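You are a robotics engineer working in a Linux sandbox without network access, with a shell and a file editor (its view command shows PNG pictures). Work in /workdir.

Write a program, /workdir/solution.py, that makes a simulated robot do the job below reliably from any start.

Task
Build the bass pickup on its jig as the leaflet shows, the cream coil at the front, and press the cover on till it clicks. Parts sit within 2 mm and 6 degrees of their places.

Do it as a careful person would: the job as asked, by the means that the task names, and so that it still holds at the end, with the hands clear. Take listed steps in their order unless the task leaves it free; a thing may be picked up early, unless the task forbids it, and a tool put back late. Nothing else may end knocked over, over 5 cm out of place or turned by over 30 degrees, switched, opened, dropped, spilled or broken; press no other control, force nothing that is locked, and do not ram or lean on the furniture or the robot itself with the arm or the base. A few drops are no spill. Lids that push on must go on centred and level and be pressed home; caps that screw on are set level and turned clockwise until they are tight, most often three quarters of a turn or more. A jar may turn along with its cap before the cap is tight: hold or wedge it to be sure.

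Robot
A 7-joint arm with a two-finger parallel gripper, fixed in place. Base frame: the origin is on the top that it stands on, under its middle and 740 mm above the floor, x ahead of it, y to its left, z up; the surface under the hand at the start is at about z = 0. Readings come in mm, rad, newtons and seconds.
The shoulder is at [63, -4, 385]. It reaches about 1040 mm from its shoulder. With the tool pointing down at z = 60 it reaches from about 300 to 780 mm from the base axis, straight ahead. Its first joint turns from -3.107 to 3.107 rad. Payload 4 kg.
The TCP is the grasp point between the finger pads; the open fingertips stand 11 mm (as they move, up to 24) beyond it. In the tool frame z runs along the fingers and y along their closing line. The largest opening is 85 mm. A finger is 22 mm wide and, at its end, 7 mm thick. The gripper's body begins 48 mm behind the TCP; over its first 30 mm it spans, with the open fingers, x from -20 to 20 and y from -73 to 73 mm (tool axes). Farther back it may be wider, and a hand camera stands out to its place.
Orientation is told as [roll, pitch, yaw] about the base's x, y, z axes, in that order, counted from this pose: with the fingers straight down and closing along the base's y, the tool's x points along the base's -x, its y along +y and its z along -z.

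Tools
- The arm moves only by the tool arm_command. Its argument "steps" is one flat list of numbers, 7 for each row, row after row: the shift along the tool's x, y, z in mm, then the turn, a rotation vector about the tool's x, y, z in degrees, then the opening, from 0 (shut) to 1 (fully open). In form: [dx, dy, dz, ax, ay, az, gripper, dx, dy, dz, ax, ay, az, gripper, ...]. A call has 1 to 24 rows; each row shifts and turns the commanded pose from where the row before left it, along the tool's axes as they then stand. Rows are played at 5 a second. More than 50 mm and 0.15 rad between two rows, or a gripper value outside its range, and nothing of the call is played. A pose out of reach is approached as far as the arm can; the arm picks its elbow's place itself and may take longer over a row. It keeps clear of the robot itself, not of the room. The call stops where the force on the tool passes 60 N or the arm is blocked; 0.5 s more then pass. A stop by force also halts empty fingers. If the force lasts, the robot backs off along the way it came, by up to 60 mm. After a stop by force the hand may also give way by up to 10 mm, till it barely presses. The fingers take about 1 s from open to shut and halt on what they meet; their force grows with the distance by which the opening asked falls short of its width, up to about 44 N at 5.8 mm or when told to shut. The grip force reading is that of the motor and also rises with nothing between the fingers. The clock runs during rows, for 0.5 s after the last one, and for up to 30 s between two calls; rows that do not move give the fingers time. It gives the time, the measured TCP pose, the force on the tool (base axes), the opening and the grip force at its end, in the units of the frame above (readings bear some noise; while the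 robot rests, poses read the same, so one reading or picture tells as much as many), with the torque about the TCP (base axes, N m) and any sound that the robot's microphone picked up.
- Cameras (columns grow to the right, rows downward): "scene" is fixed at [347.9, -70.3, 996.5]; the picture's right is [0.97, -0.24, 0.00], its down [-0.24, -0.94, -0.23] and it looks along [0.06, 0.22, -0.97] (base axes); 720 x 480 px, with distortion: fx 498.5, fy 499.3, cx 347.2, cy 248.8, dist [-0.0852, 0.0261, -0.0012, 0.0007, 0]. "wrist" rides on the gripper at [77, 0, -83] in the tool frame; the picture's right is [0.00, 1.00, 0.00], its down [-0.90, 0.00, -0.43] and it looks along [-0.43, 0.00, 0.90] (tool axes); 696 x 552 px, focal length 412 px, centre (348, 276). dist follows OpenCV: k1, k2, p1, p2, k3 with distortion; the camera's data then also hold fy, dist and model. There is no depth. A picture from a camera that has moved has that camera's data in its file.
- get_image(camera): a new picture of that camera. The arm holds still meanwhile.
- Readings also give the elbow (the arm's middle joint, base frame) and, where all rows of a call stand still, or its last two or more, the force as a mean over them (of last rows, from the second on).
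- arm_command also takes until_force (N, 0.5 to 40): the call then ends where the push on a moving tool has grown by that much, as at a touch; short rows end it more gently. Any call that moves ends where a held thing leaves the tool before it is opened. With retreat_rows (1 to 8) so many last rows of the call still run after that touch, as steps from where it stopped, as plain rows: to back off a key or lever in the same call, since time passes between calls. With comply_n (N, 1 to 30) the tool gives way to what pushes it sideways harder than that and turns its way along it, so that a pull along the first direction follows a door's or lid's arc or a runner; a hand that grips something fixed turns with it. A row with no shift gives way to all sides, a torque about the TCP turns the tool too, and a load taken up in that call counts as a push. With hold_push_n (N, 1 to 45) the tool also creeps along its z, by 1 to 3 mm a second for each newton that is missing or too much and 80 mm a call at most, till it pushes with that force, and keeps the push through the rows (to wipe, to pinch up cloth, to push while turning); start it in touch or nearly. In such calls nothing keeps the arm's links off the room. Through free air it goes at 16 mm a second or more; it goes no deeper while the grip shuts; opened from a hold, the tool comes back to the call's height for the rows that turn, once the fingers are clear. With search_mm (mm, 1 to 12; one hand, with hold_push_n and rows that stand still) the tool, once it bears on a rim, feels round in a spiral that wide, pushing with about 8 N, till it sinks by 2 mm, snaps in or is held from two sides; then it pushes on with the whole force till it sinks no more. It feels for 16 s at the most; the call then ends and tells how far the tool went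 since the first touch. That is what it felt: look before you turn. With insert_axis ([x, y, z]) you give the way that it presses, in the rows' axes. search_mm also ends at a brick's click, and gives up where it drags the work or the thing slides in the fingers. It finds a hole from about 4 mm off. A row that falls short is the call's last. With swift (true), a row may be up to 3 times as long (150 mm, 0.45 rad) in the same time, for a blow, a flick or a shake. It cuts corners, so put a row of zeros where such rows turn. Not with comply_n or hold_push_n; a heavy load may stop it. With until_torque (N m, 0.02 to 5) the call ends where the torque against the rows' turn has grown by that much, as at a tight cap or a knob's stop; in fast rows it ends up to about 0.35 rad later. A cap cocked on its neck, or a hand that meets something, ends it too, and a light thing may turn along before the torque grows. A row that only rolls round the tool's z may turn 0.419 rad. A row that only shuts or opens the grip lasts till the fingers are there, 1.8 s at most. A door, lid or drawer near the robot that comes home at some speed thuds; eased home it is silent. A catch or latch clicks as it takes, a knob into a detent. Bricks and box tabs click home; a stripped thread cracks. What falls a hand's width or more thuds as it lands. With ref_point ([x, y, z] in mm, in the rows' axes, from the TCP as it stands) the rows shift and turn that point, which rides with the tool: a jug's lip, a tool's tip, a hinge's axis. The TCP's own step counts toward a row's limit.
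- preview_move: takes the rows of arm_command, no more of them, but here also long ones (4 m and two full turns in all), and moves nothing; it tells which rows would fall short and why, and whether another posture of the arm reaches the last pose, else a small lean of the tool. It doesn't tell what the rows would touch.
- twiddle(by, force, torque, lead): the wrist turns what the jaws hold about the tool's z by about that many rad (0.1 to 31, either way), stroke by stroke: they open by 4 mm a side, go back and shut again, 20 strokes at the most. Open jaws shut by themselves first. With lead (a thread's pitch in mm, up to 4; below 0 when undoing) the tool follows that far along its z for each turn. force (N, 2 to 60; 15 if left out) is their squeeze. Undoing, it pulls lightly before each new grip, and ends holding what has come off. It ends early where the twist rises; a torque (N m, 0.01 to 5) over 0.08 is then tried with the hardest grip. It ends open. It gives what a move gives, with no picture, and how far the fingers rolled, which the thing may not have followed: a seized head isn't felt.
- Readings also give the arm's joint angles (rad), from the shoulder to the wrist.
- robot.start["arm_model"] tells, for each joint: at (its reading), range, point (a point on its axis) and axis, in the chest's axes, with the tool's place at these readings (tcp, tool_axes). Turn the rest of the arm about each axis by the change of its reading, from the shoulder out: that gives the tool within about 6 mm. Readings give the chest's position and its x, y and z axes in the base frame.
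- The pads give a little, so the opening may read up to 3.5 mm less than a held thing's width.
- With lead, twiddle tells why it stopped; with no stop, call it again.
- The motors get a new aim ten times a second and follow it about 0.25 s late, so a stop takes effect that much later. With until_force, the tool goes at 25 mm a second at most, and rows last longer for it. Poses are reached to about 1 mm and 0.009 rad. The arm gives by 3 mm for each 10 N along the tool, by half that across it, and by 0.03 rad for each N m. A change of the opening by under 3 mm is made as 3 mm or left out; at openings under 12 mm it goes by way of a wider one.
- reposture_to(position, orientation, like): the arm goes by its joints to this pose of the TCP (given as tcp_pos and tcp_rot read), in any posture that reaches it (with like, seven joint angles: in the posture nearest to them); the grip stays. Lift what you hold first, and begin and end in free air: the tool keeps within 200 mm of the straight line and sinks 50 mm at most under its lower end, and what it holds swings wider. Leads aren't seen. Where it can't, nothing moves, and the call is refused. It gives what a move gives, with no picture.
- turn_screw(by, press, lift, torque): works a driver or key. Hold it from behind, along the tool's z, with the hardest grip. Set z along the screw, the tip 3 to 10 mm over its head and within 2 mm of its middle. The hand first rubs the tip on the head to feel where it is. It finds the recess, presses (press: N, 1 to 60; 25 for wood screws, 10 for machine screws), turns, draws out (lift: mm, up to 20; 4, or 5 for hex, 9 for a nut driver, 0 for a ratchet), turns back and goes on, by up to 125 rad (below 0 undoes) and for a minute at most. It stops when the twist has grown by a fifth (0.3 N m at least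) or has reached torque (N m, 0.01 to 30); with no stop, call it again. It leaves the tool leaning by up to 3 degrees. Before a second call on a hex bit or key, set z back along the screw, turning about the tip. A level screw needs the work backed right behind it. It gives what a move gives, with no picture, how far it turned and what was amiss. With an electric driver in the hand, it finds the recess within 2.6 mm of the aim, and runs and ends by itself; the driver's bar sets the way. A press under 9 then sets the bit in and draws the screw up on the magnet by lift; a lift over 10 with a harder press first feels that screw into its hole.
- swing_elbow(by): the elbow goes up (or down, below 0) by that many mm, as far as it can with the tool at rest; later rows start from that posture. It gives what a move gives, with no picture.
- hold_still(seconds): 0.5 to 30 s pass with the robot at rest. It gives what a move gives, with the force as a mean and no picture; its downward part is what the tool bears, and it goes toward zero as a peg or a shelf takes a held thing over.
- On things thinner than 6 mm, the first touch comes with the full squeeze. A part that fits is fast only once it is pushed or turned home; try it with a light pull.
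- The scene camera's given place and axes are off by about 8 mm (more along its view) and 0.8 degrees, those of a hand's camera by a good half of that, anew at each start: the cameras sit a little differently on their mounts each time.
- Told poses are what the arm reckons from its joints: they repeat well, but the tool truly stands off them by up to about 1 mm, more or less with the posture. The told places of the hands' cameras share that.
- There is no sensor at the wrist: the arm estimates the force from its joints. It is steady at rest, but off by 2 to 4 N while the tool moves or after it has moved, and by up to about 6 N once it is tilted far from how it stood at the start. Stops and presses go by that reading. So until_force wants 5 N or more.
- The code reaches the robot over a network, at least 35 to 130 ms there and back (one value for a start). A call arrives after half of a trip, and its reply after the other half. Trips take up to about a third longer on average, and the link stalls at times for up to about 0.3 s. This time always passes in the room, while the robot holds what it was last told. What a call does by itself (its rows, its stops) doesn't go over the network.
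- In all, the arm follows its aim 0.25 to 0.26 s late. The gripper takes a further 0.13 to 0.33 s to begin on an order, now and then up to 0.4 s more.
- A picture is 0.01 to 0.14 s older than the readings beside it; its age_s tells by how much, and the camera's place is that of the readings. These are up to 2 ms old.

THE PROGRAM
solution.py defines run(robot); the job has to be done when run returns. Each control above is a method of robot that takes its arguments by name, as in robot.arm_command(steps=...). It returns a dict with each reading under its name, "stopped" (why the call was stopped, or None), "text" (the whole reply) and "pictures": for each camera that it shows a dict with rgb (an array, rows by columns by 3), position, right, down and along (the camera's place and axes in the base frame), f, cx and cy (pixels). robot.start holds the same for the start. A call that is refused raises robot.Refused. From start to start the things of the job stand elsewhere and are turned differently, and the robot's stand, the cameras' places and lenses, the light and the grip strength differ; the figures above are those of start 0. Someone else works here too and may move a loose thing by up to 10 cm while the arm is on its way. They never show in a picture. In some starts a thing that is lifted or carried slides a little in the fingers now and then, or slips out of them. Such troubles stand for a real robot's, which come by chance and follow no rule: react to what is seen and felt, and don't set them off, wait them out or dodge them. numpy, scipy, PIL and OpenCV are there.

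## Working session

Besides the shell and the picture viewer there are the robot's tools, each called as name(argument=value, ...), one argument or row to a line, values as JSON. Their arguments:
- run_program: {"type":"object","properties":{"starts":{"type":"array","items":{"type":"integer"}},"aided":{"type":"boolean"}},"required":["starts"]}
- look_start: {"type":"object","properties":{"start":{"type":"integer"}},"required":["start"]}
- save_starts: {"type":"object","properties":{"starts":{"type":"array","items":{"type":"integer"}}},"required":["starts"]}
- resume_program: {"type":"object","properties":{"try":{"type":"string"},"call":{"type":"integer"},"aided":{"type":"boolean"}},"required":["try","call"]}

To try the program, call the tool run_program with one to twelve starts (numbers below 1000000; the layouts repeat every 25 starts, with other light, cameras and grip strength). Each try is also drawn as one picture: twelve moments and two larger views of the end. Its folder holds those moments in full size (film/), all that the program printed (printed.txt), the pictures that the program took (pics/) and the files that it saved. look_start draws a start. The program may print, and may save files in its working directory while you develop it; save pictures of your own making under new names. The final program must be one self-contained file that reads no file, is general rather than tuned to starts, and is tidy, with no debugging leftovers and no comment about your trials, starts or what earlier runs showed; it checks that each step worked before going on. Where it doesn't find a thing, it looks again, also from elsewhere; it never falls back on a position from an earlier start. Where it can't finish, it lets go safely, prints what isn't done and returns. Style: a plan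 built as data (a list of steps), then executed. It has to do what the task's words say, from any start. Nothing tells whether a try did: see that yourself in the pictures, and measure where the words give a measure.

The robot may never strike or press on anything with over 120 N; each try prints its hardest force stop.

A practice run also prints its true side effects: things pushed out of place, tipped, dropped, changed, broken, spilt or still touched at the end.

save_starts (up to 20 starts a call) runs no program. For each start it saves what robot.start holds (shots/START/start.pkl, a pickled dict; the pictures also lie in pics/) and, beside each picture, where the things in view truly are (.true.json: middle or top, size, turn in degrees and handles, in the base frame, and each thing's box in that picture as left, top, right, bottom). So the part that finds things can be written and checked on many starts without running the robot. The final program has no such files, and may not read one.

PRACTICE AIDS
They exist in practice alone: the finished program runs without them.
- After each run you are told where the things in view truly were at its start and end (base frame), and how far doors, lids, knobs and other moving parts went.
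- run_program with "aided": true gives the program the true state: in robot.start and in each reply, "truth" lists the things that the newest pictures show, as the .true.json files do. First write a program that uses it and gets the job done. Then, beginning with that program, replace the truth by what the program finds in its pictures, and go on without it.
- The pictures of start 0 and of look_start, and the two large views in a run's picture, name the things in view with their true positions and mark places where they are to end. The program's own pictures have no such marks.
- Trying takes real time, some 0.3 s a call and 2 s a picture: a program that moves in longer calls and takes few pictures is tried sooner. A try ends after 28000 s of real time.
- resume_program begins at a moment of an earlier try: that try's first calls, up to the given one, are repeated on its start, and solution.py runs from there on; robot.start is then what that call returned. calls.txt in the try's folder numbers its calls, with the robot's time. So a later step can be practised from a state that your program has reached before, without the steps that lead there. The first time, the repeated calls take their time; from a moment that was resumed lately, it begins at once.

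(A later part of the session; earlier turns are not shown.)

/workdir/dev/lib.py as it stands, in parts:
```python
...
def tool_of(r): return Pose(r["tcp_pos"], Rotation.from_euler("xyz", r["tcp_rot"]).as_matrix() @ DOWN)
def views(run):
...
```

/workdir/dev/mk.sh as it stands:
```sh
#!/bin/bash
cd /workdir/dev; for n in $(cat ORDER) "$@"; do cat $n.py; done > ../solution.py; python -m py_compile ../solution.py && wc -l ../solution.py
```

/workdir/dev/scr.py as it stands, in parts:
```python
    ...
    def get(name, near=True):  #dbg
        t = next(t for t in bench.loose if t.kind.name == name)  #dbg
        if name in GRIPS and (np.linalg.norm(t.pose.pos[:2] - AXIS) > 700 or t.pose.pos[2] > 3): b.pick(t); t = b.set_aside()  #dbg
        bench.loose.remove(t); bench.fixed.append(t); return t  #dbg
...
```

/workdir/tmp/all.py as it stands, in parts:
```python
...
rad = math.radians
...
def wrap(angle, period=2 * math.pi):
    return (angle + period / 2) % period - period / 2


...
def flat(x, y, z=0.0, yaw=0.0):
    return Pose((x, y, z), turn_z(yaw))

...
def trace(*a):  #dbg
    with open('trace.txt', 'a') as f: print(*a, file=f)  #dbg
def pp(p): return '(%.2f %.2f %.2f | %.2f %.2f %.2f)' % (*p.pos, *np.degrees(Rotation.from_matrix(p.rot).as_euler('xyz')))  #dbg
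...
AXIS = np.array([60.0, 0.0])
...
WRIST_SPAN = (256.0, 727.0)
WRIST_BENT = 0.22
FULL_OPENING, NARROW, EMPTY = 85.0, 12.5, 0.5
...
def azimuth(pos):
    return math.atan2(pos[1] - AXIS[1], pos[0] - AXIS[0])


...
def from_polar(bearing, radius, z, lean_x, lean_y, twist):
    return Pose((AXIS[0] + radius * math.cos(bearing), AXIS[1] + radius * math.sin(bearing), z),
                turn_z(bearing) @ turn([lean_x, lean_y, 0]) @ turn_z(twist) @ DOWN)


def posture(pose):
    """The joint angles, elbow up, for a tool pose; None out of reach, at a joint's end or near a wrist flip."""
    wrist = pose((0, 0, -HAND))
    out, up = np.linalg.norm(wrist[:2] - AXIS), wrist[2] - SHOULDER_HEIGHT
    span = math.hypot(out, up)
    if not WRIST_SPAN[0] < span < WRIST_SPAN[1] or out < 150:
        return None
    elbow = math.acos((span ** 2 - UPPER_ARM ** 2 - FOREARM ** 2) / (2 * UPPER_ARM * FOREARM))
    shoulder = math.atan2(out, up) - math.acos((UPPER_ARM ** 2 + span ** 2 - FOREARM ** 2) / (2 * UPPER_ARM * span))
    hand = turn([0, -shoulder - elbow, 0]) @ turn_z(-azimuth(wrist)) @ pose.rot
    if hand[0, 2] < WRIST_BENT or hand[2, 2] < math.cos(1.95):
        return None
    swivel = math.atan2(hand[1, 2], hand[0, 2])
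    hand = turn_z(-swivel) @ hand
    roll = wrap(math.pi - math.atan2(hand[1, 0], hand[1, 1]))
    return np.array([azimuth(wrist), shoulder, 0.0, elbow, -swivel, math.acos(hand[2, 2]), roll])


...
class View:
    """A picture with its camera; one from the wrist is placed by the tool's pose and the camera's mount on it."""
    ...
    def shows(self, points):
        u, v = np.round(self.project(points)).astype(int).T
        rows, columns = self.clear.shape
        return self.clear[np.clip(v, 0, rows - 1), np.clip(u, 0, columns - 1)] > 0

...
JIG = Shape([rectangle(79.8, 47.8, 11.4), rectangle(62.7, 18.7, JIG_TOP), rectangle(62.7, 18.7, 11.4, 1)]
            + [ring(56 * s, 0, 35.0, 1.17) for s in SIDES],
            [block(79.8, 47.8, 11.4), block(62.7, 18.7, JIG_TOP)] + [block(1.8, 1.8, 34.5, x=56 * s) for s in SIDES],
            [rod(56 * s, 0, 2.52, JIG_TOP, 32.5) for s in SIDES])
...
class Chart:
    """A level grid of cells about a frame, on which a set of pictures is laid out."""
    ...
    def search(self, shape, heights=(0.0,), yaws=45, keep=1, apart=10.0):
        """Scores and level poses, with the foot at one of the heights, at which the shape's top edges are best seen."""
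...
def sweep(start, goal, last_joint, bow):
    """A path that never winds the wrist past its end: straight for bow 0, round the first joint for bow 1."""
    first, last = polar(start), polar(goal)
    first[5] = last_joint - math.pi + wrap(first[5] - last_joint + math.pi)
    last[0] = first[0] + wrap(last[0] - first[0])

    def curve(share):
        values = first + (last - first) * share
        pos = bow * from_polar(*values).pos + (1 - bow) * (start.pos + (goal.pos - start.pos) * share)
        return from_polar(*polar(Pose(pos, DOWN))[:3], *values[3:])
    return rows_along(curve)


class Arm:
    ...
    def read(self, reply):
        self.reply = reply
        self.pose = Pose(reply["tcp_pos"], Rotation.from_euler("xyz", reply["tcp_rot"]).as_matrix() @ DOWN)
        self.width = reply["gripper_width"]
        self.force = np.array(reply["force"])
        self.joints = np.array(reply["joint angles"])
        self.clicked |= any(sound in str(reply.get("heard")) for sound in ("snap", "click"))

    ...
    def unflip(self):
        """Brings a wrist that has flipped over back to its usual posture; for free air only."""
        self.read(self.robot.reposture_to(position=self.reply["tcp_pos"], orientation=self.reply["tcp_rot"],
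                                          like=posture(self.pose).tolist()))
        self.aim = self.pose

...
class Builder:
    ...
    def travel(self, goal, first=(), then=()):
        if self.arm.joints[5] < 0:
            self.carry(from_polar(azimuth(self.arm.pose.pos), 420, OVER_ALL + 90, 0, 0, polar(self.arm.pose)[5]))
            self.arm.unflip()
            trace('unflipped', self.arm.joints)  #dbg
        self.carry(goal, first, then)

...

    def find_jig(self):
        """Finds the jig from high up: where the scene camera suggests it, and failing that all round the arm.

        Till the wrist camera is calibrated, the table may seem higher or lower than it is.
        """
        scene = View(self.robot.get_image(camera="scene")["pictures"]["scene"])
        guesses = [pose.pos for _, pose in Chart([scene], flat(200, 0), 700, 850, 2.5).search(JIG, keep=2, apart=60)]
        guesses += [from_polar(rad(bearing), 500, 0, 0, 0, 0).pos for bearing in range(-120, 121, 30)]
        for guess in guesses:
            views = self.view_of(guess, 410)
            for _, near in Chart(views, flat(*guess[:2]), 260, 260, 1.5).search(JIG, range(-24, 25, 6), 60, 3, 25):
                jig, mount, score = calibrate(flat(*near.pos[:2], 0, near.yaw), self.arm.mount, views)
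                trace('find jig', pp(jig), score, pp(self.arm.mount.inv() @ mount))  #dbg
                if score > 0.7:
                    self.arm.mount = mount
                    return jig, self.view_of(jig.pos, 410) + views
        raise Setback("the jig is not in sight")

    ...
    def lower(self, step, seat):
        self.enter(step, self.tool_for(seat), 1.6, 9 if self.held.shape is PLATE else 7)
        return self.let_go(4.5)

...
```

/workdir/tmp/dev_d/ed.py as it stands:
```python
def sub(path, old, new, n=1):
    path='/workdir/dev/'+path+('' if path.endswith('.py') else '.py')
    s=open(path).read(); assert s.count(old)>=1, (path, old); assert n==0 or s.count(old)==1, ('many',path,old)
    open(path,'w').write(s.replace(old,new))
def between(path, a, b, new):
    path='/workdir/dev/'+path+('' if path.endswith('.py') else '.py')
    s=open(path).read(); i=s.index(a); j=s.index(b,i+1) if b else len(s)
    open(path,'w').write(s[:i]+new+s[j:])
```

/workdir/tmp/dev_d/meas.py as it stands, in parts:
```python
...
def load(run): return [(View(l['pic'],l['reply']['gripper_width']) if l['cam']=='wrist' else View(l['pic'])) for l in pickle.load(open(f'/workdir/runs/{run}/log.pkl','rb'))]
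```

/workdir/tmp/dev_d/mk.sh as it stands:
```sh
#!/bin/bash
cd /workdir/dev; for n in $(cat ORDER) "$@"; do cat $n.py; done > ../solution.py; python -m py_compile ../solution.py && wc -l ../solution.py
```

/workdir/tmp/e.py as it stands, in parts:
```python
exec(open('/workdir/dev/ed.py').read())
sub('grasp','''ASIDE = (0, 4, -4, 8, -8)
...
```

```bash
cd /workdir; cat > tmp/g1.py <<'E'
exec(open('/workdir/dev/lib.py').read())
for d in sorted(glob.glob('shots/*'),key=lambda p:int(p.split('/')[1])):
    s=pickle.load(open(d+'/start.pkl','rb'))
    T=json.load(open(d+'/pics/000_scene.true.json'))
    T=T if isinstance(T,list) else T.get('things',T)
    W=json.load(open(d+'/pics/000_wrist.true.json')); W=W if isinstance(W,list) else W.get('things',W)
    j=[t for t in T+W if 'jig' in t['name']]
    c=np.array(j[0].get('centre') or j[0].get('middle')) if j else None
    t=time.time()
    g=Chart([View(s['pictures']['scene'])], flat(200, 0), 700, 850, 2.5).search(JIG, keep=3, apart=60)
    tool=tool_of(s)
    print(d, 'jig',c,'az %.0f hand az %.0f'%(np.degrees(azimuth(c)) if j else 999,np.degrees(azimuth(tool.pos))),tool.pos,['%.2f %.0f'%(sc,np.linalg.norm((p.pos-c)[:2]) if j else -1) for sc,p in g],'%.1fs'%(time.time()-t))
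E
python tmp/g1.py
```

```text
shots/0 jig None az 999 hand az 44 [393.3 322.4 250.4] ['0.83 -1', '0.39 -1', '0.37 -1'] 1.4s
shots/1 jig None az 999 hand az 4 [542.6  36.1 326.8] ['0.68 -1', '0.38 -1', '0.32 -1'] 1.6s
shots/2 jig None az 999 hand az -64 [ 279.  -444.9  352. ] ['0.64 -1', '0.33 -1', '0.32 -1'] 1.7s
shots/3 jig None az 999 hand az -58 [ 284.8 -358.9  357.4] ['0.79 -1', '0.49 -1', '0.44 -1'] 1.6s
shots/4 jig None az 999 hand az -31 [ 471.8 -245.   295. ] ['0.73 -1', '0.37 -1', '0.35 -1'] 1.4s
shots/5 jig None az 999 hand az -30 [ 512.6 -263.3  275.8] ['0.72 -1', '0.38 -1', '0.38 -1'] 1.9s
shots/6 jig None az 999 hand az -42 [ 391.8 -301.3  273.5] ['0.68 -1', '0.41 -1', '0.39 -1'] 1.2s
shots/7 jig None az 999 hand az 25 [502.4 206.5 339.8] ['0.81 -1', '0.41 -1', '0.40 -1'] 1.4s
shots/8 jig None az 999 hand az -18 [ 523.2 -146.4  323.2] ['0.72 -1', '0.38 -1', '0.36 -1'] 1.7s
shots/9 jig None az 999 hand az 29 [421.5 199.6 314.9] ['0.79 -1', '0.50 -1', '0.40 -1'] 1.8s
shots/10 jig None az 999 hand az -35 [ 473.9 -294.9  327.6] ['0.73 -1', '0.42 -1', '0.37 -1'] 1.7s
shots/11 jig None az 999 hand az -55 [ 350.  -415.2  336.6] ['0.66 -1', '0.38 -1', '0.32 -1'] 1.3s
shots/12 jig None az 999 hand az -64 [ 245.8 -388.5  332.6] ['0.77 -1', '0.43 -1', '0.37 -1'] 1.4s
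shots/13 jig None az 999 hand az -35 [ 446.2 -274.4  357.7] ['0.77 -1', '0.42 -1', '0.40 -1'] 1.7s
shots/14 jig None az 999 hand az -49 [ 395.6 -381.9  318.8] ['0.69 -1', '0.38 -1', '0.34 -1'] 1.5s
shots/15 jig None az 999 hand az 23 [509.5 188.  293.9] ['0.77 -1', '0.48 -1', '0.41 -1'] 1.2s
shots/16 jig None az 999 hand az -24 [ 505. -202.  348.] ['0.68 -1', '0.39 -1', '0.38 -1'] 1.1s
shots/17 jig None az 999 hand az 19 [521.8 155.8 293.7] ['0.70 -1', '0.38 -1', '0.37 -1'] 1.1s
shots/18 jig None az 999 hand az -58 [ 270.5 -331.   252.7] ['0.73 -1', '0.44 -1', '0.38 -1'] 1.4s
shots/19 jig None az 999 hand az -67 [ 241.7 -429.2  343.6] ['0.79 -1', '0.49 -1', '0.46 -1'] 1.1s
shots/20 jig None az 999 hand az -102 [ -38.5 -457.9  314.3] ['0.73 -1', '0.46 -1', '0.44 -1'] 1.0s
shots/21 jig None az 999 hand az 93 [ 38.  458.3 337.3] ['0.75 -1', '0.47 -1', '0.45 -1'] 1.6s
shots/22 jig None az 999 hand az 15 [482.1 115.  299.2] ['0.67 -1', '0.45 -1', '0.42 -1'] 1.0s
shots/23 jig None az 999 hand az -13 [ 532.5 -109.2  295.1] ['0.83 -1', '0.45 -1', '0.35 -1'] 1.1s
shots/24 jig None az 999 hand az -25 [ 504.  -204.3  313.1] ['0.76 -1', '0.44 -1', '0.37 -1'] 1.2s
shots/275 jig None az 999 hand az 20 [401.2 122.2 302.3] ['0.35 -1', '0.34 -1', '0.33 -1'] 1.7s
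shots/400 jig None az 999 hand az -6 [540.7 -54.5 299. ] ['0.42 -1', '0.37 -1', '0.37 -1'] 1.7s
shots/401 jig None az 999 hand az -56 [ 291.3 -346.4  316.6] ['0.69 -1', '0.43 -1', '0.38 -1'] 1.7s
shots/402 jig None az 999 hand az -42 [ 420.6 -330.   341.1] ['0.71 -1', '0.42 -1', '0.34 -1'] 1.5s
shots/403 jig None az 999 hand az -40 [ 441.7 -316.6  302.2] ['0.79 -1', '0.47 -1', '0.45 -1'] 1.6s
shots/404 jig None az 999 hand az -54 [ 347.2 -388.9  295.5] ['0.46 -1', '0.38 -1', '0.33 -1'] 1.4s
shots/405 jig None az 999 hand az -100 [ -27.5 -497.7  279.7] ['0.66 -1', '0.37 -1', '0.36 -1'] 1.2s
shots/406 jig None az 999 hand az -80 [ 130.9 -404.4  319.6] ['0.71 -1', '0.44 -1', '0.42 -1'] 1.3s
shots/407 jig None az 999 hand az 67 [247.7 453.  317.2] ['0.77 -1', '0.44 -1', '0.36 -1'] 1.1s
shots/408 jig None az 999 hand az 9 [538.   73.5 357.2] ['0.78 -1', '0.42 -1', '0.38 -1'] 1.1s
shots/409 jig None az 999 hand az 77 [149.5 402.  336.2] ['0.82 -1', '0.42 -1', '0.36 -1'] 1.1s
shots/410 jig None az 999 hand az -5 [588.3 -49.4 284.7] ['0.71 -1', '0.39 -1', '0.36 -1'] 1.1s
shots/411 jig None az 999 hand az -42 [ 445.  -351.4  297.8] ['0.72 -1', '0.38 -1', '0.37 -1'] 1.1s
shots/421 jig None az 999 hand az 47 [343.3 305.7 357.2] ['0.80 -1', '0.45 -1', '0.42 -1'] 1.2s
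shots/425 jig None az 999 hand az 69 [245.9 484.3 256.2] ['0.77 -1', '0.42 -1', '0.42 -1'] 1.0s
shots/432 jig None az 999 hand az -7 [540.5 -60.7 335.7] ['0.82 -1', '0.44 -1', '0.41 -1'] 1.4s
shots/434 jig None az 999 hand az 45 [411.9 354.  313.4] ['0.76 -1', '0.37 -1', '0.34 -1'] 1.7s
shots/446 jig None az 999 hand az 44 [417.1 347.9 296.9] ['0.79 -1', '0.46 -1', '0.40 -1'] 1.7s
shots/450 jig None az 999 hand az 19 [475.1 144.8 276.3] ['0.78 -1', '0.43 -1', '0.35 -1'] 1.6s
shots/475 jig None az 999 hand az -0 [554.4  -3.6 284.5] ['0.80 -1', '0.34 -1', '0.33 -1'] 1.7s
```

```bash
cd /workdir; cp -r dev tmp/dev_e; cat > tmp/ed1.py <<'E'
exec(open('/workdir/dev/ed.py').read())
sub('arm','''    last[0] = first[0] + wrap(last[0] - first[0])
''','')
sub('arm','''"""A path that never winds the wrist past its end: straight for bow 0, round the first joint for bow 1."""''','''"""A path that never winds a joint past its end: straight for bow 0, round the first joint for bow 1."""''')
sub('kin','''    if not WRIST_SPAN[0] < span < WRIST_SPAN[1] or out < 150:''','''    if not WRIST_SPAN[0] < span < WRIST_SPAN[1] or out < 150 or abs(azimuth(wrist)) > SWING:''')
sub('kin','''WRIST_BENT = 0.22''','''WRIST_BENT, SWING = 0.22, 2.6''')
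sub('job','''        if self.arm.joints[5] < 0:''','''        if self.arm.joints[5] < 0 or abs(self.arm.joints[2]) > 1.5:''')
sub('arm','''"""Brings a wrist that has flipped over back to its usual posture; for free air only."""''','''"""Brings a wrist or an upper arm that has flipped over back to its usual posture; for free air only."""''')
sub('job','''    def find_jig(self):
        """Finds the jig from high up: where the scene camera suggests it, and failing that all round the arm.

        Till the wrist camera is calibrated, the table may seem higher or lower than it is.
        """
        scene = View(self.robot.get_image(camera="scene")["pictures"]["scene"])
        guesses = [pose.pos for _, pose in Chart([scene], flat(200, 0), 700, 850, 2.5).search(JIG, keep=2, apart=60)]
        guesses += [from_polar(rad(bearing), 500, 0, 0, 0, 0).pos for bearing in range(-120, 121, 30)]
        for guess in guesses:
''','''    def jig_guesses(self):
        """Yields by turns where a new scene picture shows the jig, unless the arm hides it, and a bearing to scan."""
        own = azimuth(self.arm.pose.pos)
        for bearing in sorted(np.radians(range(-120, 121, 30)), key=lambda bearing: abs(bearing - own)):
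            scene = View(self.robot.get_image(camera="scene")["pictures"]["scene"])
            found = Chart([scene], flat(200, 0), 700, 850, 2.5).search(JIG)
            trace('scene', [(s, pp(p)) for s, p in found])  #dbg
            yield from (pose.pos for score, pose in found if score > 0.52)
            yield from_polar(bearing, 500, 0, 0, 0, 0).pos

    def find_jig(self):
        """Finds the jig from high up; till the wrist camera is calibrated, the table may seem higher or lower."""
        for guess in self.jig_guesses():
''')
sub('job','''                if score > 0.7:
                    self.arm.mount = mount''','''                if score > 0.7 and views[0].shows(jig.pos[None])[0]:
                    self.arm.mount = mount''')
E
python tmp/ed1.py; dev/mk.sh; cat dev/x7.py dev/x4.py; cat dev/t2.sh dev/sum.sh
```

```text
1919 ../solution.py
PLAN = PLAN[:6]  #dbg
_do = Builder.do_next_step  #dbg
def do_j(self):  #dbg
    self.jolted = True  #dbg
    return _do(self)  #dbg
Builder.do_next_step = do_j  #dbg
JIGPOSE, DONE, STEPS = (601, -276, -45), 13, 2
#!/bin/bash
# t2.sh RUN FROM_DONE [TO_DONE]: trace between two DONE counts, terse
f=$(ls -d /workdir/runs/$1* | head -1)/trace.txt
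awk -v a=$2 -v b=${3:-$2} '/^DONE/{n++} n>=a && n<=b' $f | awk '/^  pic/{p=$2; next} {print (p!=""? "#" p " ":"") $0; p=""}' | grep -v "${X:-ckpt\|  base\|  held\|seated\|  peck\|tucked\|  push\|arm was stopped}" | grep -v "stock ${S:-NONE}" | sed 's/; the commanded pose.*one//; s/np.float64//g; s/np.True_//g; s/np.False_/F/g; s/\([0-9]\)\.\([0-9]\)[0-9]\([ )]\)/\1.\2\3/g; s/-0\.0\([ )]\)/0\1/g; s/\([ (]\)0\.0\([ )]\)/\10\2/g; s/\([ (]\)0\.0\([ )]\)/\10\2/g; s/  */ /g; s/ held (.*) \([0-9.]* [0-9.]* [TF]\).*/ \1/; s/pole piece/pole/; s/SETBACK/!!/' | cut -c1-${W:-120}
#!/bin/bash
# sum.sh RUN: setbacks per start
for d in /workdir/runs/$1_*; do echo "$(basename $d) $(grep SCR $d/printed.txt | sed 's/SCR //' | tr '\n' ',') | $(grep "^SETBACK\|^LOST\|^drag" $d/trace.txt | sed 's/SETBACK //; s/ \[.*//; s/ (.*//; s/pole piece/pole/; s/the //g' | cut -c1-50 | uniq -c | sed 's/^ *1 //; s/^ *//' | tr '\n' ';' | cut -c1-${W:-330})"; done
```

```bash
cd /workdir; cat > dev/x10.py <<'E'
PLAN = PLAN[:0]  #dbg
_g = Builder.jig_guesses  #dbg
def blind(self):  #dbg
    for p in _g(self):  #dbg
        if abs(np.linalg.norm(p[:2] - AXIS) - 500) < 1e-6: yield p  #dbg
Builder.jig_guesses = blind  #dbg
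E
dev/mk.sh x10
```

```text
1925 ../solution.py
```

run_program(
  starts=[275,400,404,405,408,421,425,432,410,406],
)

```text
start 275: the program ran to its end; ended at 97 s after 46 calls; force stops 0; side effects: none; picture: runs/062_start275/film.png
truly, at the start (base frame, mm): pickup base plate middle [604.0, 163.0, 22.0], turned 151.0 degrees; maple spacer middle [143.0, 305.0, 14.0], turned 8.0 degrees; cream coil middle [494.0, 333.0, 6.0], turned 1.0 degrees; maple spacer middle [133.0, 372.0, 14.0], turned 8.0 degrees; black coil middle [389.0, 322.0, 6.0], turned 36.0 degrees; pole piece middle [257.0, 321.0, 12.0], turned 22.0 degrees; pole piece middle [291.0, 153.0, 12.0], turned 144.0 degrees; pole piece middle [364.0, 389.0, 12.0], turned 21.0 degrees; pole piece middle [342.0, 94.0, 12.0], turned -95.0 degrees; pole piece middle [273.0, 106.0, 12.0], turned -124.0 degrees; pole piece middle [310.0, 387.0, 12.0], turned -11.0 degrees; pole piece middle [474.0, 385.0, 12.0], turned -45.0 degrees; pole piece middle [303.0, 313.0, 12.0], turned 65.0 degrees; pickup cover middle [518.0, 271.0, 12.0], turned -9.0 degrees; plate block middle [535.0, 157.0, 8.0], turned 31.0 degrees; pole block middle [144.0, 200.0, 8.0], turned 0.0 degrees
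truly, at the end (base frame, mm): pickup base plate middle [604.0, 163.0, 22.0], turned 151.0 degrees; ceramic bar middle [214.0, 81.0, 5.0], turned -139.0 degrees; maple spacer middle [143.0, 305.0, 14.0], turned 8.0 degrees; maple spacer middle [133.0, 372.0, 14.0], turned 8.0 degrees; black coil middle [389.0, 322.0, 6.0], turned 36.0 degrees; pole piece middle [257.0, 321.0, 12.0], turned 22.0 degrees; pole piece middle [291.0, 153.0, 12.0], turned 144.0 degrees; pole piece middle [364.0, 389.0, 12.0], turned 21.0 degrees; pole piece middle [342.0, 94.0, 12.0], turned -95.0 degrees; pole piece middle [273.0, 106.0, 12.0], turned -124.0 degrees; pole piece middle [310.0, 387.0, 12.0], turned -11.0 degrees; pole piece middle [303.0, 313.0, 12.0], turned 65.0 degrees; pickup cover middle [518.0, 271.0, 12.0], turned -9.0 degrees; pole block middle [144.0, 200.0, 8.0], turned 0.0 degrees; slotted block middle [138.0, 338.0, 6.0], turned 8.0 degrees; plate block middle [535.0, 157.0, 8.0], turned 31.0 degrees
The pickup is built.

start 400: the program ran to its end; ended at 113 s after 53 calls; force stops 0; side effects: none; picture: runs/062_start400/film.png
truly, at the start (base frame, mm): pickup base plate middle [604.0, 163.0, 22.0], turned 151.0 degrees; ceramic bar middle [214.0, 81.0, 5.0], turned -139.0 degrees; maple spacer middle [143.0, 305.0, 14.0], turned 8.0 degrees; maple spacer middle [133.0, 372.0, 14.0], turned 8.0 degrees; pole piece middle [257.0, 321.0, 12.0], turned 22.0 degrees; pole piece middle [291.0, 153.0, 12.0], turned 144.0 degrees; pole piece middle [364.0, 389.0, 12.0], turned 21.0 degrees; pole piece middle [342.0, 94.0, 12.0], turned -95.0 degrees; pole piece middle [273.0, 106.0, 12.0], turned -124.0 degrees; pole piece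 middle [310.0, 388.0, 12.0], turned -11.0 degrees; pole piece middle [473.0, 385.0, 12.0], turned -45.0 degrees; pickup cover middle [517.0, 271.0, 12.0], turned -9.0 degrees; plate block middle [535.0, 158.0, 8.0], turned 31.0 degrees
truly, at the end (base frame, mm): pickup base plate middle [604.0, 163.0, 22.0], turned 151.0 degrees; ceramic bar middle [214.0, 81.0, 5.0], turned -139.0 degrees; maple spacer middle [143.0, 305.0, 14.0], turned 8.0 degrees; maple spacer middle [133.0, 372.0, 14.0], turned 8.0 degrees; black coil middle [389.0, 322.0, 6.0], turned 36.0 degrees; pole piece middle [257.0, 321.0, 12.0], turned 22.0 degrees; pole piece middle [291.0, 153.0, 12.0], turned 144.0 degrees; pole piece middle [364.0, 389.0, 12.0], turned 21.0 degrees; pole piece middle [342.0, 94.0, 12.0], turned -95.0 degrees; pole piece middle [273.0, 106.0, 12.0], turned -124.0 degrees; pole piece middle [310.0, 388.0, 12.0], turned -11.0 degrees; pole piece middle [473.0, 385.0, 12.0], turned -45.0 degrees; pole piece middle [302.0, 313.0, 12.0], turned 65.0 degrees; pickup cover middle [517.0, 271.0, 12.0], turned -9.0 degrees; pole block middle [144.0, 200.0, 8.0], turned 0.0 degrees; slotted block middle [138.0, 338.0, 6.0], turned 8.0 degrees
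The pickup is built.

start 404: the program ran to its end; ended at 101 s after 50 calls; force stops 0; side effects: none; picture: runs/062_start404/film.png
truly, at the start (base frame, mm): pickup base plate middle [737.0, -238.0, 18.0], turned 142.0 degrees; ceramic bar middle [402.0, -340.0, 5.0], turned 7.0 degrees; maple spacer middle [545.0, -138.0, 14.0], turned -45.0 degrees; cream coil middle [857.0, -315.0, 6.0], turned -63.0 degrees; maple spacer middle [593.0, -90.0, 14.0], turned -45.0 degrees; black coil middle [767.0, -252.0, 6.0], turned -67.0 degrees; pole piece middle [441.0, -399.0, 12.0], turned 8.0 degrees; pole piece middle [513.0, -382.0, 12.0], turned 129.0 degrees; pole piece middle [591.0, -137.0, 21.0], turned 84.0 degrees; pole piece middle [655.0, -135.0, 12.0], turned -31.0 degrees; pole piece middle [658.0, -176.0, 12.0], turned 145.0 degrees; pole piece middle [515.0, -309.0, 12.0], turned -58.0 degrees; pole piece middle [526.0, -177.0, 12.0], turned -38.0 degrees; pole piece middle [579.0, -402.0, 12.0], turned -32.0 degrees; pickup cover middle [829.0, -420.0, 12.0], turned -40.0 degrees; thumb screw middle [359.0, -139.0, 20.0], turned -45.0 degrees
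truly, at the end (base frame, mm): pickup base plate middle [737.0, -238.0, 18.0], turned 142.0 degrees; ceramic bar middle [402.0, -340.0, 5.0], turned 7.0 degrees; maple spacer middle [545.0, -138.0, 14.0], turned -45.0 degrees; cream coil middle [857.0, -315.0, 6.0], turned -63.0 degrees; maple spacer middle [593.0, -90.0, 14.0], turned -45.0 degrees; black coil middle [767.0, -252.0, 6.0], turned -67.0 degrees; pole piece middle [441.0, -399.0, 12.0], turned 8.0 degrees; pole piece middle [513.0, -382.0, 12.0], turned 129.0 degrees; pole piece middle [591.0, -137.0, 21.0], turned 84.0 degrees; pole piece middle [655.0, -135.0, 12.0], turned -31.0 degrees; pole piece middle [658.0, -176.0, 12.0], turned 145.0 degrees; pole piece middle [515.0, -309.0, 12.0], turned -58.0 degrees; pole piece middle [526.0, -177.0, 12.0], turned -38.0 degrees; pole piece middle [579.0, -402.0, 12.0], turned -32.0 degrees; pickup cover middle [829.0, -420.0, 12.0], turned -40.0 degrees; pole block middle [491.0, -208.0, 8.0], turned -45.0 degrees
The pickup is built.

start 405: the program ran to its end; ended at 99 s after 47 calls; force stops 0; side effects: none; picture: runs/062_start405/film.png
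truly, at the start (base frame, mm): pickup base plate middle [118.0, -673.0, 10.0], turned 59.0 degrees; ceramic bar middle [137.0, -480.0, 5.0], turned 71.0 degrees; maple spacer middle [293.0, -238.0, 14.0], turned -90.0 degrees; cream coil middle [358.0, -590.0, 6.0], turned -109.0 degrees; maple spacer middle [361.0, -238.0, 14.0], turned -90.0 degrees; black coil middle [341.0, -361.0, 6.0], turned 73.0 degrees; pole piece middle [40.0, -411.0, 12.0], turned 6.0 degrees; pole piece middle [250.0, -317.0, 12.0], turned 175.0 degrees; pole piece middle [26.0, -314.0, 12.0], turned -37.0 degrees; pole piece middle [157.0, -369.0, 12.0], turned 119.0 degrees; pole piece middle [62.0, -551.0, 12.0], turned 171.0 degrees; pole piece middle [251.0, -533.0, 12.0], turned -177.0 degrees; pole piece middle [104.0, -288.0, 12.0], turned -159.0 degrees; pole piece middle [430.0, -255.0, 12.0], turned 180.0 degrees; pickup cover middle [283.0, -611.0, 12.0], turned -98.0 degrees; plate block middle [185.0, -612.0, 8.0], turned -78.0 degrees
truly, at the end (base frame, mm): pickup base plate middle [118.0, -673.0, 10.0], turned 59.0 degrees; ceramic bar middle [137.0, -480.0, 5.0], turned 71.0 degrees; maple spacer middle [293.0, -238.0, 14.0], turned -90.0 degrees; cream coil middle [358.0, -590.0, 6.0], turned -109.0 degrees; maple spacer middle [361.0, -238.0, 14.0], turned -90.0 degrees; black coil middle [341.0, -361.0, 6.0], turned 73.0 degrees; pole piece middle [40.0, -411.0, 12.0], turned 6.0 degrees; pole piece middle [250.0, -317.0, 12.0], turned 175.0 degrees; pole piece middle [26.0, -314.0, 12.0], turned -37.0 degrees; pole piece middle [157.0, -369.0, 12.0], turned 119.0 degrees; pole piece middle [62.0, -551.0, 12.0], turned 171.0 degrees; pole piece middle [251.0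, -533.0, 12.0], turned -177.0 degrees; pole piece middle [104.0, -288.0, 12.0], turned -159.0 degrees; pole piece middle [430.0, -255.0, 12.0], turned 180.0 degrees; pickup cover middle [283.0, -611.0, 12.0], turned -98.0 degrees; pole block middle [200.0, -244.0, 8.0], turned -90.0 degrees
The pickup is built.

start 408: the program ran to its end; ended at 113 s after 54 calls; force stops 0; side effects: none; picture: runs/062_start408/film.png
truly, at the start (base frame, mm): pickup base plate middle [683.0, -529.0, 18.0], turned 38.0 degrees; ceramic bar middle [593.0, -161.0, 5.0], turned 44.0 degrees; maple spacer middle [513.0, -88.0, 14.0], turned -57.0 degrees; cream coil middle [762.0, -272.0, 6.0], turned -70.0 degrees; maple spacer middle [570.0, -51.0, 14.0], turned -57.0 degrees; black coil middle [693.0, -208.0, 6.0], turned 78.0 degrees; pole piece middle [628.0, -174.0, 12.0], turned 3.0 degrees; pole piece middle [619.0, -411.0, 12.0], turned 159.0 degrees; pole piece middle [684.0, -132.0, 12.0], turned -118.0 degrees; pole piece middle [459.0, -310.0, 12.0], turned -61.0 degrees; pole piece middle [510.0, -407.0, 12.0], turned -45.0 degrees; pole piece middle [450.0, -351.0, 12.0], turned -85.0 degrees; pole piece middle [330.0, -308.0, 12.0], turned -46.0 degrees; pole piece middle [430.0, -291.0, 12.0], turned -7.0 degrees; pickup cover middle [757.0, -387.0, 12.0], turned -43.0 degrees; leaflet middle [434.0, 278.0, 133.0], turned -45.0 degrees
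truly, at the end (base frame, mm): pickup base plate middle [683.0, -529.0, 18.0], turned 38.0 degrees; ceramic bar middle [593.0, -161.0, 5.0], turned 44.0 degrees; maple spacer middle [513.0, -88.0, 14.0], turned -57.0 degrees; cream coil middle [762.0, -272.0, 6.0], turned -70.0 degrees; maple spacer middle [570.0, -51.0, 14.0], turned -57.0 degrees; black coil middle [693.0, -208.0, 6.0], turned 78.0 degrees; pole piece middle [628.0, -174.0, 12.0], turned 3.0 degrees; pole piece middle [619.0, -411.0, 12.0], turned 159.0 degrees; pole piece middle [684.0, -132.0, 12.0], turned -118.0 degrees; pole piece middle [459.0, -310.0, 12.0], turned -61.0 degrees; pole piece middle [510.0, -407.0, 12.0], turned -45.0 degrees; pole piece middle [450.0, -351.0, 12.0], turned -85.0 degrees; pole piece middle [330.0, -308.0, 12.0], turned -46.0 degrees; pole piece middle [430.0, -291.0, 12.0], turned -7.0 degrees; pickup cover middle [757.0, -387.0, 12.0], turned -43.0 degrees; pole block middle [455.0, -173.0, 8.0], turned -45.0 degrees
The pickup is built.

start 421: the program ran to its end; ended at 98 s after 46 calls; force stops 0; side effects: none; picture: runs/062_start421/film.png
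truly, at the start (base frame, mm): pickup base plate middle [344.0, 501.0, 21.0], turned 20.0 degrees; ceramic bar middle [133.0, 641.0, 5.0], turned -166.0 degrees; maple spacer middle [-23.0, 382.0, 14.0], turned 46.0 degrees; cream coil middle [248.0, 667.0, 6.0], turned 140.0 degrees; maple spacer middle [-72.0, 429.0, 14.0], turned 46.0 degrees; black coil middle [45.0, 516.0, 6.0], turned 58.0 degrees; pole piece middle [222.0, 380.0, 12.0], turned 132.0 degrees; pole piece middle [191.0, 266.0, 12.0], turned 92.0 degrees; pole piece middle [24.0, 444.0, 12.0], turned 132.0 degrees; pole piece middle [45.0, 580.0, 12.0], turned 75.0 degrees; pole piece middle [185.0, 402.0, 12.0], turned -61.0 degrees; pole piece middle [85.0, 225.0, 12.0], turned -100.0 degrees; pole piece middle [225.0, 326.0, 12.0], turned -94.0 degrees; pole piece middle [-17.0, 338.0, 12.0], turned 33.0 degrees; pickup cover middle [191.0, 588.0, 12.0], turned -145.0 degrees; plate block middle [299.0, 523.0, 8.0], turned 10.0 degrees
truly, at the end (base frame, mm): pickup base plate middle [344.0, 501.0, 21.0], turned 20.0 degrees; ceramic bar middle [133.0, 641.0, 5.0], turned -166.0 degrees; maple spacer middle [-23.0, 382.0, 14.0], turned 46.0 degrees; cream coil middle [248.0, 667.0, 6.0], turned 140.0 degrees; maple spacer middle [-72.0, 429.0, 14.0], turned 46.0 degrees; black coil middle [45.0, 516.0, 6.0], turned 58.0 degrees; pole piece middle [222.0, 380.0, 12.0], turned 132.0 degrees; pole piece middle [191.0, 266.0, 12.0], turned 92.0 degrees; pole piece middle [24.0, 444.0, 12.0], turned 132.0 degrees; pole piece middle [45.0, 580.0, 12.0], turned 75.0 degrees; pole piece middle [185.0, 402.0, 12.0], turned -61.0 degrees; pole piece middle [85.0, 225.0, 12.0], turned -100.0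 degrees; pole piece middle [225.0, 326.0, 12.0], turned -94.0 degrees; pole piece middle [-17.0, 338.0, 12.0], turned 33.0 degrees; pickup cover middle [191.0, 588.0, 12.0], turned -145.0 degrees; plate block middle [299.0, 523.0, 8.0], turned 10.0 degrees
The pickup is built.

start 425: the program ran to its end; ended at 98 s after 46 calls; force stops 0; side effects: none; picture: runs/062_start425/film.png
truly, at the start (base frame, mm): pickup base plate middle [604.0, 163.0, 22.0], turned 151.0 degrees; ceramic bar middle [214.0, 81.0, 5.0], turned -139.0 degrees; maple spacer middle [143.0, 305.0, 14.0], turned 8.0 degrees; cream coil middle [494.0, 333.0, 6.0], turned 1.0 degrees; maple spacer middle [133.0, 372.0, 14.0], turned 8.0 degrees; black coil middle [389.0, 322.0, 6.0], turned 36.0 degrees; pole piece middle [257.0, 321.0, 12.0], turned 22.0 degrees; pole piece middle [291.0, 153.0, 12.0], turned 144.0 degrees; pole piece middle [364.0, 389.0, 12.0], turned 21.0 degrees; pole piece middle [342.0, 94.0, 12.0], turned -95.0 degrees; pole piece middle [273.0, 106.0, 12.0], turned -124.0 degrees; pole piece middle [310.0, 388.0, 12.0], turned -11.0 degrees; pole piece middle [473.0, 385.0, 12.0], turned -45.0 degrees; pole piece middle [302.0, 313.0, 12.0], turned 65.0 degrees; pickup cover middle [517.0, 271.0, 12.0], turned -9.0 degrees; leaflet middle [376.0, 530.0, 133.0], turned -6.0 degrees
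truly, at the end (base frame, mm): pickup base plate middle [604.0, 163.0, 22.0], turned 151.0 degrees; ceramic bar middle [214.0, 81.0, 5.0], turned -139.0 degrees; maple spacer middle [143.0, 305.0, 14.0], turned 8.0 degrees; cream coil middle [494.0, 333.0, 6.0], turned 1.0 degrees; maple spacer middle [133.0, 372.0, 14.0], turned 8.0 degrees; black coil middle [389.0, 322.0, 6.0], turned 36.0 degrees; pole piece middle [257.0, 321.0, 12.0], turned 22.0 degrees; pole piece middle [291.0, 153.0, 12.0], turned 144.0 degrees; pole piece middle [364.0, 389.0, 12.0], turned 21.0 degrees; pole piece middle [342.0, 94.0, 12.0], turned -95.0 degrees; pole piece middle [273.0, 106.0, 12.0], turned -124.0 degrees; pole piece middle [310.0, 388.0, 12.0], turned -11.0 degrees; pole piece middle [302.0, 313.0, 12.0], turned 65.0 degrees; pickup cover middle [517.0, 271.0, 12.0], turned -9.0 degrees; pole block middle [144.0, 200.0, 8.0], turned 0.0 degrees; slotted block middle [138.0, 338.0, 6.0], turned 8.0 degrees
The pickup is built.

start 432: the program ran to its end; ended at 114 s after 54 calls; force stops 0; side effects: none; picture: runs/062_start432/film.png
truly, at the start (base frame, mm): pickup base plate middle [481.0, 100.0, 10.0], turned -145.0 degrees; maple spacer middle [148.0, 286.0, 14.0], turned 0.0 degrees; cream coil middle [484.0, 394.0, 6.0], turned 0.0 degrees; maple spacer middle [148.0, 354.0, 14.0], turned 0.0 degrees; black coil middle [393.0, 343.0, 6.0], turned -111.0 degrees; pole piece middle [378.0, 156.0, 12.0], turned 157.0 degrees; pole piece middle [324.0, 293.0, 12.0], turned -98.0 degrees; pole piece middle [275.0, 381.0, 12.0], turned -31.0 degrees; pole piece middle [203.0, 387.0, 12.0], turned 54.0 degrees; pole piece middle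 [259.0, 328.0, 12.0], turned -103.0 degrees; pole piece middle [310.0, 393.0, 12.0], turned -63.0 degrees; pickup cover middle [512.0, 309.0, 12.0], turned 10.0 degrees; plate block middle [495.0, 180.0, 8.0], turned 0.0 degrees
truly, at the end (base frame, mm): pickup base plate middle [481.0, 100.0, 10.0], turned -145.0 degrees; ceramic bar middle [249.0, 107.0, 5.0], turned 101.0 degrees; maple spacer middle [148.0, 286.0, 14.0], turned 0.0 degrees; cream coil middle [484.0, 394.0, 6.0], turned 0.0 degrees; maple spacer middle [148.0, 354.0, 14.0], turned 0.0 degrees; black coil middle [393.0, 343.0, 6.0], turned -111.0 degrees; pole piece middle [378.0, 156.0, 12.0], turned 157.0 degrees; pole piece middle [324.0, 293.0, 12.0], turned -98.0 degrees; pole piece middle [184.0, 111.0, 12.0], turned -122.0 degrees; pole piece middle [275.0, 381.0, 12.0], turned -31.0 degrees; pole piece middle [200.0, -6.0, 12.0], turned 146.0 degrees; pole piece middle [203.0, 387.0, 12.0], turned 54.0 degrees; pole piece middle [259.0, 328.0, 12.0], turned -103.0 degrees; pole piece middle [310.0, 393.0, 12.0], turned -63.0 degrees; pickup cover middle [512.0, 309.0, 12.0], turned 10.0 degrees; pole block middle [144.0, 200.0, 8.0], turned 0.0 degrees
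The pickup is built.

start 410: the program ran to its end; ended at 97 s after 47 calls; force stops 0; side effects: none; picture: runs/062_start410/film.png
truly, at the start (base frame, mm): pickup base plate middle [537.0, -445.0, 10.0], turned 74.0 degrees; ceramic bar middle [553.0, -65.0, 14.0], turned -31.0 degrees; maple spacer middle [535.0, -94.0, 14.0], turned -31.0 degrees; cream coil middle [805.0, -240.0, 6.0], turned -28.0 degrees; maple spacer middle [570.0, -36.0, 14.0], turned -31.0 degrees; black coil middle [669.0, -165.0, 6.0], turned -29.0 degrees; pole piece middle [501.0, -325.0, 12.0], turned -175.0 degrees; pole piece middle [380.0, -256.0, 12.0], turned 174.0 degrees; pole piece middle [448.0, -365.0, 12.0], turned -143.0 degrees; pole piece middle [728.0, -240.0, 12.0], turned 27.0 degrees; pole piece middle [503.0, -283.0, 12.0], turned 41.0 degrees; pole piece middle [681.0, -272.0, 12.0], turned -41.0 degrees; pole piece middle [480.0, 21.0, 12.0], turned -8.0 degrees; pole piece middle [480.0, -352.0, 12.0], turned 27.0 degrees; pickup cover middle [767.0, -377.0, 12.0], turned -38.0 degrees; slotted block middle [553.0, -65.0, 6.0], turned -31.0 degrees
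truly, at the end (base frame, mm): pickup base plate middle [537.0, -445.0, 10.0], turned 74.0 degrees; ceramic bar middle [553.0, -65.0, 14.0], turned -31.0 degrees; maple spacer middle [535.0, -94.0, 14.0], turned -31.0 degrees; cream coil middle [805.0, -240.0, 6.0], turned -28.0 degrees; maple spacer middle [570.0, -36.0, 14.0], turned -31.0 degrees; black coil middle [669.0, -165.0, 6.0], turned -29.0 degrees; pole piece middle [501.0, -325.0, 12.0], turned -175.0 degrees; pole piece middle [380.0, -256.0, 12.0], turned 174.0 degrees; pole piece middle [448.0, -365.0, 12.0], turned -143.0 degrees; pole piece middle [728.0, -240.0, 12.0], turned 27.0 degrees; pole piece middle [503.0, -283.0, 12.0], turned 41.0 degrees; pole piece middle [681.0, -272.0, 12.0], turned -41.0 degrees; pole piece middle [480.0, 21.0, 12.0], turned -8.0 degrees; pole piece middle [480.0, -352.0, 12.0], turned 27.0 degrees; pickup cover middle [767.0, -377.0, 12.0], turned -38.0 degrees; plate block middle [629.0, -407.0, 8.0], turned -29.0 degrees
The pickup is built.

start 406: the program ran to its end; ended at 121 s after 57 calls; force stops 0; side effects: none; picture: runs/062_start406/film.png
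truly, at the start (base frame, mm): pickup base plate middle [548.0, -458.0, 26.0], turned 176.0 degrees; ceramic bar middle [477.0, -351.0, 5.0], turned 7.0 degrees; maple spacer middle [519.0, -120.0, 14.0], turned -42.0 degrees; cream coil middle [863.0, -378.0, 6.0], turned 114.0 degrees; maple spacer middle [564.0, -69.0, 14.0], turned -42.0 degrees; black coil middle [645.0, -198.0, 6.0], turned -37.0 degrees; pole piece middle [728.0, -204.0, 12.0], turned -154.0 degrees; pole piece middle [439.0, -314.0, 12.0], turned 138.0 degrees; pole piece middle [817.0, -289.0, 12.0], turned 105.0 degrees; pole piece middle [497.0, -277.0, 12.0], turned -173.0 degrees; pole piece middle [465.0, -120.0, 12.0], turned 163.0 degrees; pole piece middle [641.0, -140.0, 12.0], turned 35.0 degrees; pole piece middle [682.0, -357.0, 12.0], turned 111.0 degrees; pole piece middle [701.0, -256.0, 12.0], turned 31.0 degrees; pickup cover middle [746.0, -401.0, 12.0], turned -43.0 degrees
truly, at the end (base frame, mm): pickup base plate middle [548.0, -458.0, 26.0], turned 176.0 degrees; ceramic bar middle [477.0, -351.0, 5.0], turned 7.0 degrees; maple spacer middle [519.0, -120.0, 14.0], turned -42.0 degrees; cream coil middle [863.0, -378.0, 6.0], turned 114.0 degrees; maple spacer middle [564.0, -69.0, 14.0], turned -42.0 degrees; black coil middle [645.0, -198.0, 6.0], turned -37.0 degrees; pole piece middle [728.0, -204.0, 12.0], turned -154.0 degrees; pole piece middle [439.0, -314.0, 12.0], turned 138.0 degrees; pole piece middle [817.0, -289.0, 12.0], turned 105.0 degrees; pole piece middle [497.0, -277.0, 12.0], turned -173.0 degrees; pole piece middle [465.0, -120.0, 12.0], turned 163.0 degrees; pole piece middle [641.0, -140.0, 12.0], turned 35.0 degrees; pole piece middle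 [682.0, -357.0, 12.0], turned 111.0 degrees; pole piece middle [701.0, -256.0, 12.0], turned 31.0 degrees; pickup cover middle [746.0, -401.0, 12.0], turned -43.0 degrees; pole block middle [455.0, -173.0, 8.0], turned -45.0 degrees
The pickup is built.
```

```bash
cd /workdir; for d in runs/062_*; do echo $d; grep "^find jig\|^jig\|SETBACK\|short\|again\|^scene\|unflip" $d/trace.txt | awk '/^find jig/{ if ($10<0.5) {n++; next} } {print}' | cut -c1-130; echo "  stock: $(grep -c stock $d/trace.txt)"; done
```

```text
runs/062_start275
scene [(np.float64(0.3508704900741577), '(-55.00 455.00 0.00 | 0.00 0.00 176.00)')]
find jig (321.35 225.78 -0.04 | -0.00 0.02 0.74) 0.9032502571881496 (-0.14 1.21 -2.43 | 0.72 0.28 0.14)
jig (320.38 229.55 -1.64 | 0.06 -0.05 -0.05) 0.7874765736850777 mount (-3.09 1.27 -0.16 | 0.78 0.08 0.81) leaflet (30.92 205.66 1.
  again (320.28 229.65 -0.20 | 0.03 -0.11 -0.02) 0.7782002426789797
  stock: 19
runs/062_start400
scene [(np.float64(0.42655253410339355), '(295.00 220.00 0.00 | 0.00 0.00 0.00)')]
scene [(np.float64(0.42866384983062744), '(295.00 220.00 0.00 | 0.00 0.00 0.00)')]
scene [(np.float64(0.4193095266819), '(295.00 220.00 0.00 | 0.00 0.00 0.00)')]
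find jig (321.80 226.75 -0.12 | -0.00 0.02 0.43) 0.9176026251452908 (-0.01 3.41 -7.21 | 0.22 0.14 0.07)
jig (320.06 229.90 0.26 | 0.07 -0.04 -0.03) 0.8063583563562635 mount (-1.84 2.66 -6.23 | 0.22 -0.05 0.58) leaflet (42.51 204.30 -0
  again (320.06 229.89 -0.20 | 0.09 -0.04 -0.03) 0.8049575712601477
  stock: 19
runs/062_start404
scene [(np.float64(0.45751067996025085), '(627.50 -315.00 0.00 | 0.00 0.00 136.00)')]
find jig (334.49 -578.64 0.37 | -0.01 0.00 134.64) 0.5437836358724546 (-0.05 -9.86 21.38 | 0.01 0.12 0.06)
scene [(np.float64(0.6839011907577515), '(630.00 -317.50 0.00 | 0.00 0.00 136.00)')]
find jig (639.99 -313.23 0.09 | -0.00 0.00 134.66) 0.941116572445652 (-0.15 -2.47 5.12 | -0.04 0.06 0.03)
jig (637.25 -310.91 -0.66 | -0.02 -0.05 -45.00) 0.8014630923170437 mount (-2.14 -0.02 6.46 | -0.16 0.35 -0.15) leaflet (-3.86 225.
  again (637.24 -310.91 -0.70 | -0.03 -0.05 -45.00) 0.800962558450993
  stock: 18
runs/062_start405
scene [(np.float64(0.6579124927520752), '(217.50 -407.50 0.00 | 0.00 0.00 92.00)')]
find jig (221.57 -421.85 -0.11 | -0.02 0.00 89.90) 0.8428725084214126 (-0.05 2.86 -6.25 | -0.33 0.38 0.19)
jig (229.95 -420.21 0.23 | 0.06 -0.02 -90.00) 0.8395846434091893 mount (-6.23 3.68 -6.13 | -0.37 0.27 0.15) leaflet (86.48 176.30 
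  again (229.93 -420.21 -0.30 | 0.08 -0.01 -90.00) 0.8377940245485371
  stock: 19
runs/062_start406
scene [(np.float64(0.7097204923629761), '(612.50 -275.00 0.00 | 0.00 0.00 136.00)')]
scene [(np.float64(0.7442958354949951), '(612.50 -275.00 0.00 | 0.00 0.00 136.00)')]
scene [(np.float64(0.7307217121124268), '(612.50 -275.00 0.00 | 0.00 0.00 136.00)')]
scene [(np.float64(0.3480369448661804), '(442.50 -182.50 0.00 | 0.00 0.00 132.00)')]
find jig (603.70 -274.40 -0.09 | 0.02 0.00 135.05) 0.9473404493252661 (0.22 2.44 -5.14 | 0.06 -0.52 -0.25)
jig (601.09 -275.93 -0.61 | 0.04 -0.03 -45.01) 0.8454653284948951 mount (4.08 3.61 -4.16 | -0.01 -0.47 -0.28) leaflet (32.57 183.6
  again (601.09 -275.92 -0.60 | 0.05 -0.03 -45.01) 0.8453982723889027
  stock: 19
runs/062_start408
scene [(np.float64(0.7845708727836609), '(585.00 -285.00 0.00 | 0.00 0.00 136.00)')]
scene [(np.float64(0.7838202714920044), '(585.00 -285.00 0.00 | 0.00 0.00 136.00)')]
scene [(np.float64(0.783735454082489), '(585.00 -285.00 0.00 | 0.00 0.00 136.00)')]
find jig (597.34 -273.89 -0.01 | -0.01 0.00 135.49) 0.917027285922113 (-0.12 0.26 -0.70 | -0.12 0.19 0.09)
jig (599.92 -276.00 -0.37 | 0.09 0.13 -45.05) 0.7895835681763016 mount (-0.96 -0.28 -1.86 | 0.00 -0.03 0.41) leaflet (5.90 199.29 
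  again (599.93 -275.99 -0.30 | 0.12 0.15 -45.06) 0.7889974593225145
  stock: 19
runs/062_start410
scene [(np.float64(0.709045946598053), '(580.00 -265.00 0.00 | 0.00 0.00 136.00)')]
find jig (599.98 -273.97 -0.13 | 0.02 0.00 134.81) 0.9057437514317492 (-1.03 2.99 -7.51 | 0.25 -0.27 -0.14)
jig (599.85 -275.08 -1.08 | 0.11 0.03 -44.95) 0.8295776865418308 mount (2.48 1.70 -4.88 | 0.09 -0.27 -0.30) leaflet (-21.22 233.83
  again (599.86 -275.07 -1.00 | 0.14 0.02 -44.95) 0.8292564759450085
  stock: 19
runs/062_start421
scene [(np.float64(0.7990392446517944), '(150.00 445.00 0.00 | 0.00 0.00 44.00)')]
find jig (132.30 458.23 -0.01 | -0.00 -0.00 45.03) 0.9230839362517773 (0.11 0.13 -0.38 | -0.01 -0.14 -0.07)
jig (134.62 459.45 -0.45 | 0.05 -0.06 44.93) 0.83735204722639 mount (3.37 -0.66 -1.41 | 0.20 -0.18 -0.06) leaflet (4.68 212.93 0.2
  again (134.60 459.45 -0.10 | 0.07 -0.08 44.94) 0.8365868253605654
  stock: 19
runs/062_start425
scene [(np.float64(0.7625357508659363), '(327.50 220.00 0.00 | 0.00 0.00 0.00)')]
find jig (312.98 229.33 -0.12 | -0.01 0.01 -0.04) 0.7075503186307033 (-0.06 3.25 -6.89 | 0.21 0.11 0.06)
jig (319.90 229.87 -1.13 | 0.09 0.03 0.00) 0.8247714891347225 mount (6.07 0.61 -7.81 | 0.23 0.22 0.11) leaflet (32.48 203.27 0.82 
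  again (319.90 229.93 0.19 | 0.11 0.02 0.01) 0.8152849395442211
  stock: 19
runs/062_start432
scene [(np.float64(0.8219693899154663), '(320.00 240.00 0.00 | 0.00 0.00 0.00)')]
find jig (388.08 -168.49 0.03 | 0.00 0.00 -0.07) 0.5114531414214686 (-0.10 -1.07 1.77 | 0.26 -0.02 -0.01)
scene [(np.float64(0.8248275518417358), '(317.50 240.00 0.00 | 0.00 0.00 0.00)')]
scene [(np.float64(0.8289306163787842), '(317.50 240.00 0.00 | 0.00 0.00 0.00)')]
find jig (318.39 229.51 0.03 | -0.00 -0.01 0.14) 0.9135453109814625 (0.06 -0.69 1.48 | -0.06 -0.20 -0.10)
jig (320.66 230.51 -0.01 | 0.10 -0.03 -0.07) 0.8521004947569993 mount (-0.73 -2.74 0.12 | 0.03 -0.11 0.05) leaflet (24.26 223.55 -
  again (320.68 230.47 -0.79 | 0.11 -0.03 -0.08) 0.848713808915241
  stock: 19
```

```bash
cd /workdir; grep stock runs/062_start404/trace.txt | cut -c1-80; echo 'PLAN = PLAN[:1]  #dbg' > dev/x11.py; dev/mk.sh x11
```

```text
   stock base plate 0.66 (739.31 -237.20 9.01 | -9.03 5.32 142.26)
   stock cover 0.88 (829.54 -419.50 -0.50 | 0.00 0.00 -40.23)
   stock slotted block 0.86 (569.62 -113.57 -0.61 | 0.00 0.00 -44.79)
   stock pole block 0.91 (491.96 -207.56 -0.28 | 0.00 0.00 -44.96)
   stock plate block 0.90 (725.76 -469.99 -1.19 | 0.00 0.00 -44.98)
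   stock tray 0.68 (428.38 -56.69 -0.96 | 0.00 0.00 -44.88)
   stock cream coil 0.81 (858.08 -314.33 -0.14 | 0.00 0.00 117.42)
   stock bar 0.71 (403.00 -339.97 -0.99 | 0.00 0.00 7.11)
   stock spacer 0.88 (545.54 -137.63 7.91 | 0.00 0.00 -44.78)
   stock spacer 0.86 (593.42 -89.27 7.85 | 0.00 0.00 -44.76)
   stock pole piece 0.80 (441.27 -399.14 -0.89 | 0.00 0.00 -45.00)
   stock pole piece 0.75 (514.19 -382.48 -0.76 | 0.00 0.00 -45.00)
   stock pole piece 0.74 (580.32 -402.42 -0.98 | 0.00 0.00 -45.00)
   stock pole piece 0.71 (515.87 -309.16 -0.95 | 0.00 0.00 -45.00)
   stock pole piece 0.70 (658.91 -175.66 -1.07 | 0.00 0.00 -45.00)
   stock pole piece 0.67 (655.49 -134.28 -1.13 | 0.00 0.00 -45.00)
   stock pole piece 0.66 (592.13 -136.24 8.04 | 0.00 0.00 -45.00)
   stock pole piece 0.64 (527.45 -176.35 -0.32 | 0.00 0.00 -45.00)
1920 ../solution.py
```

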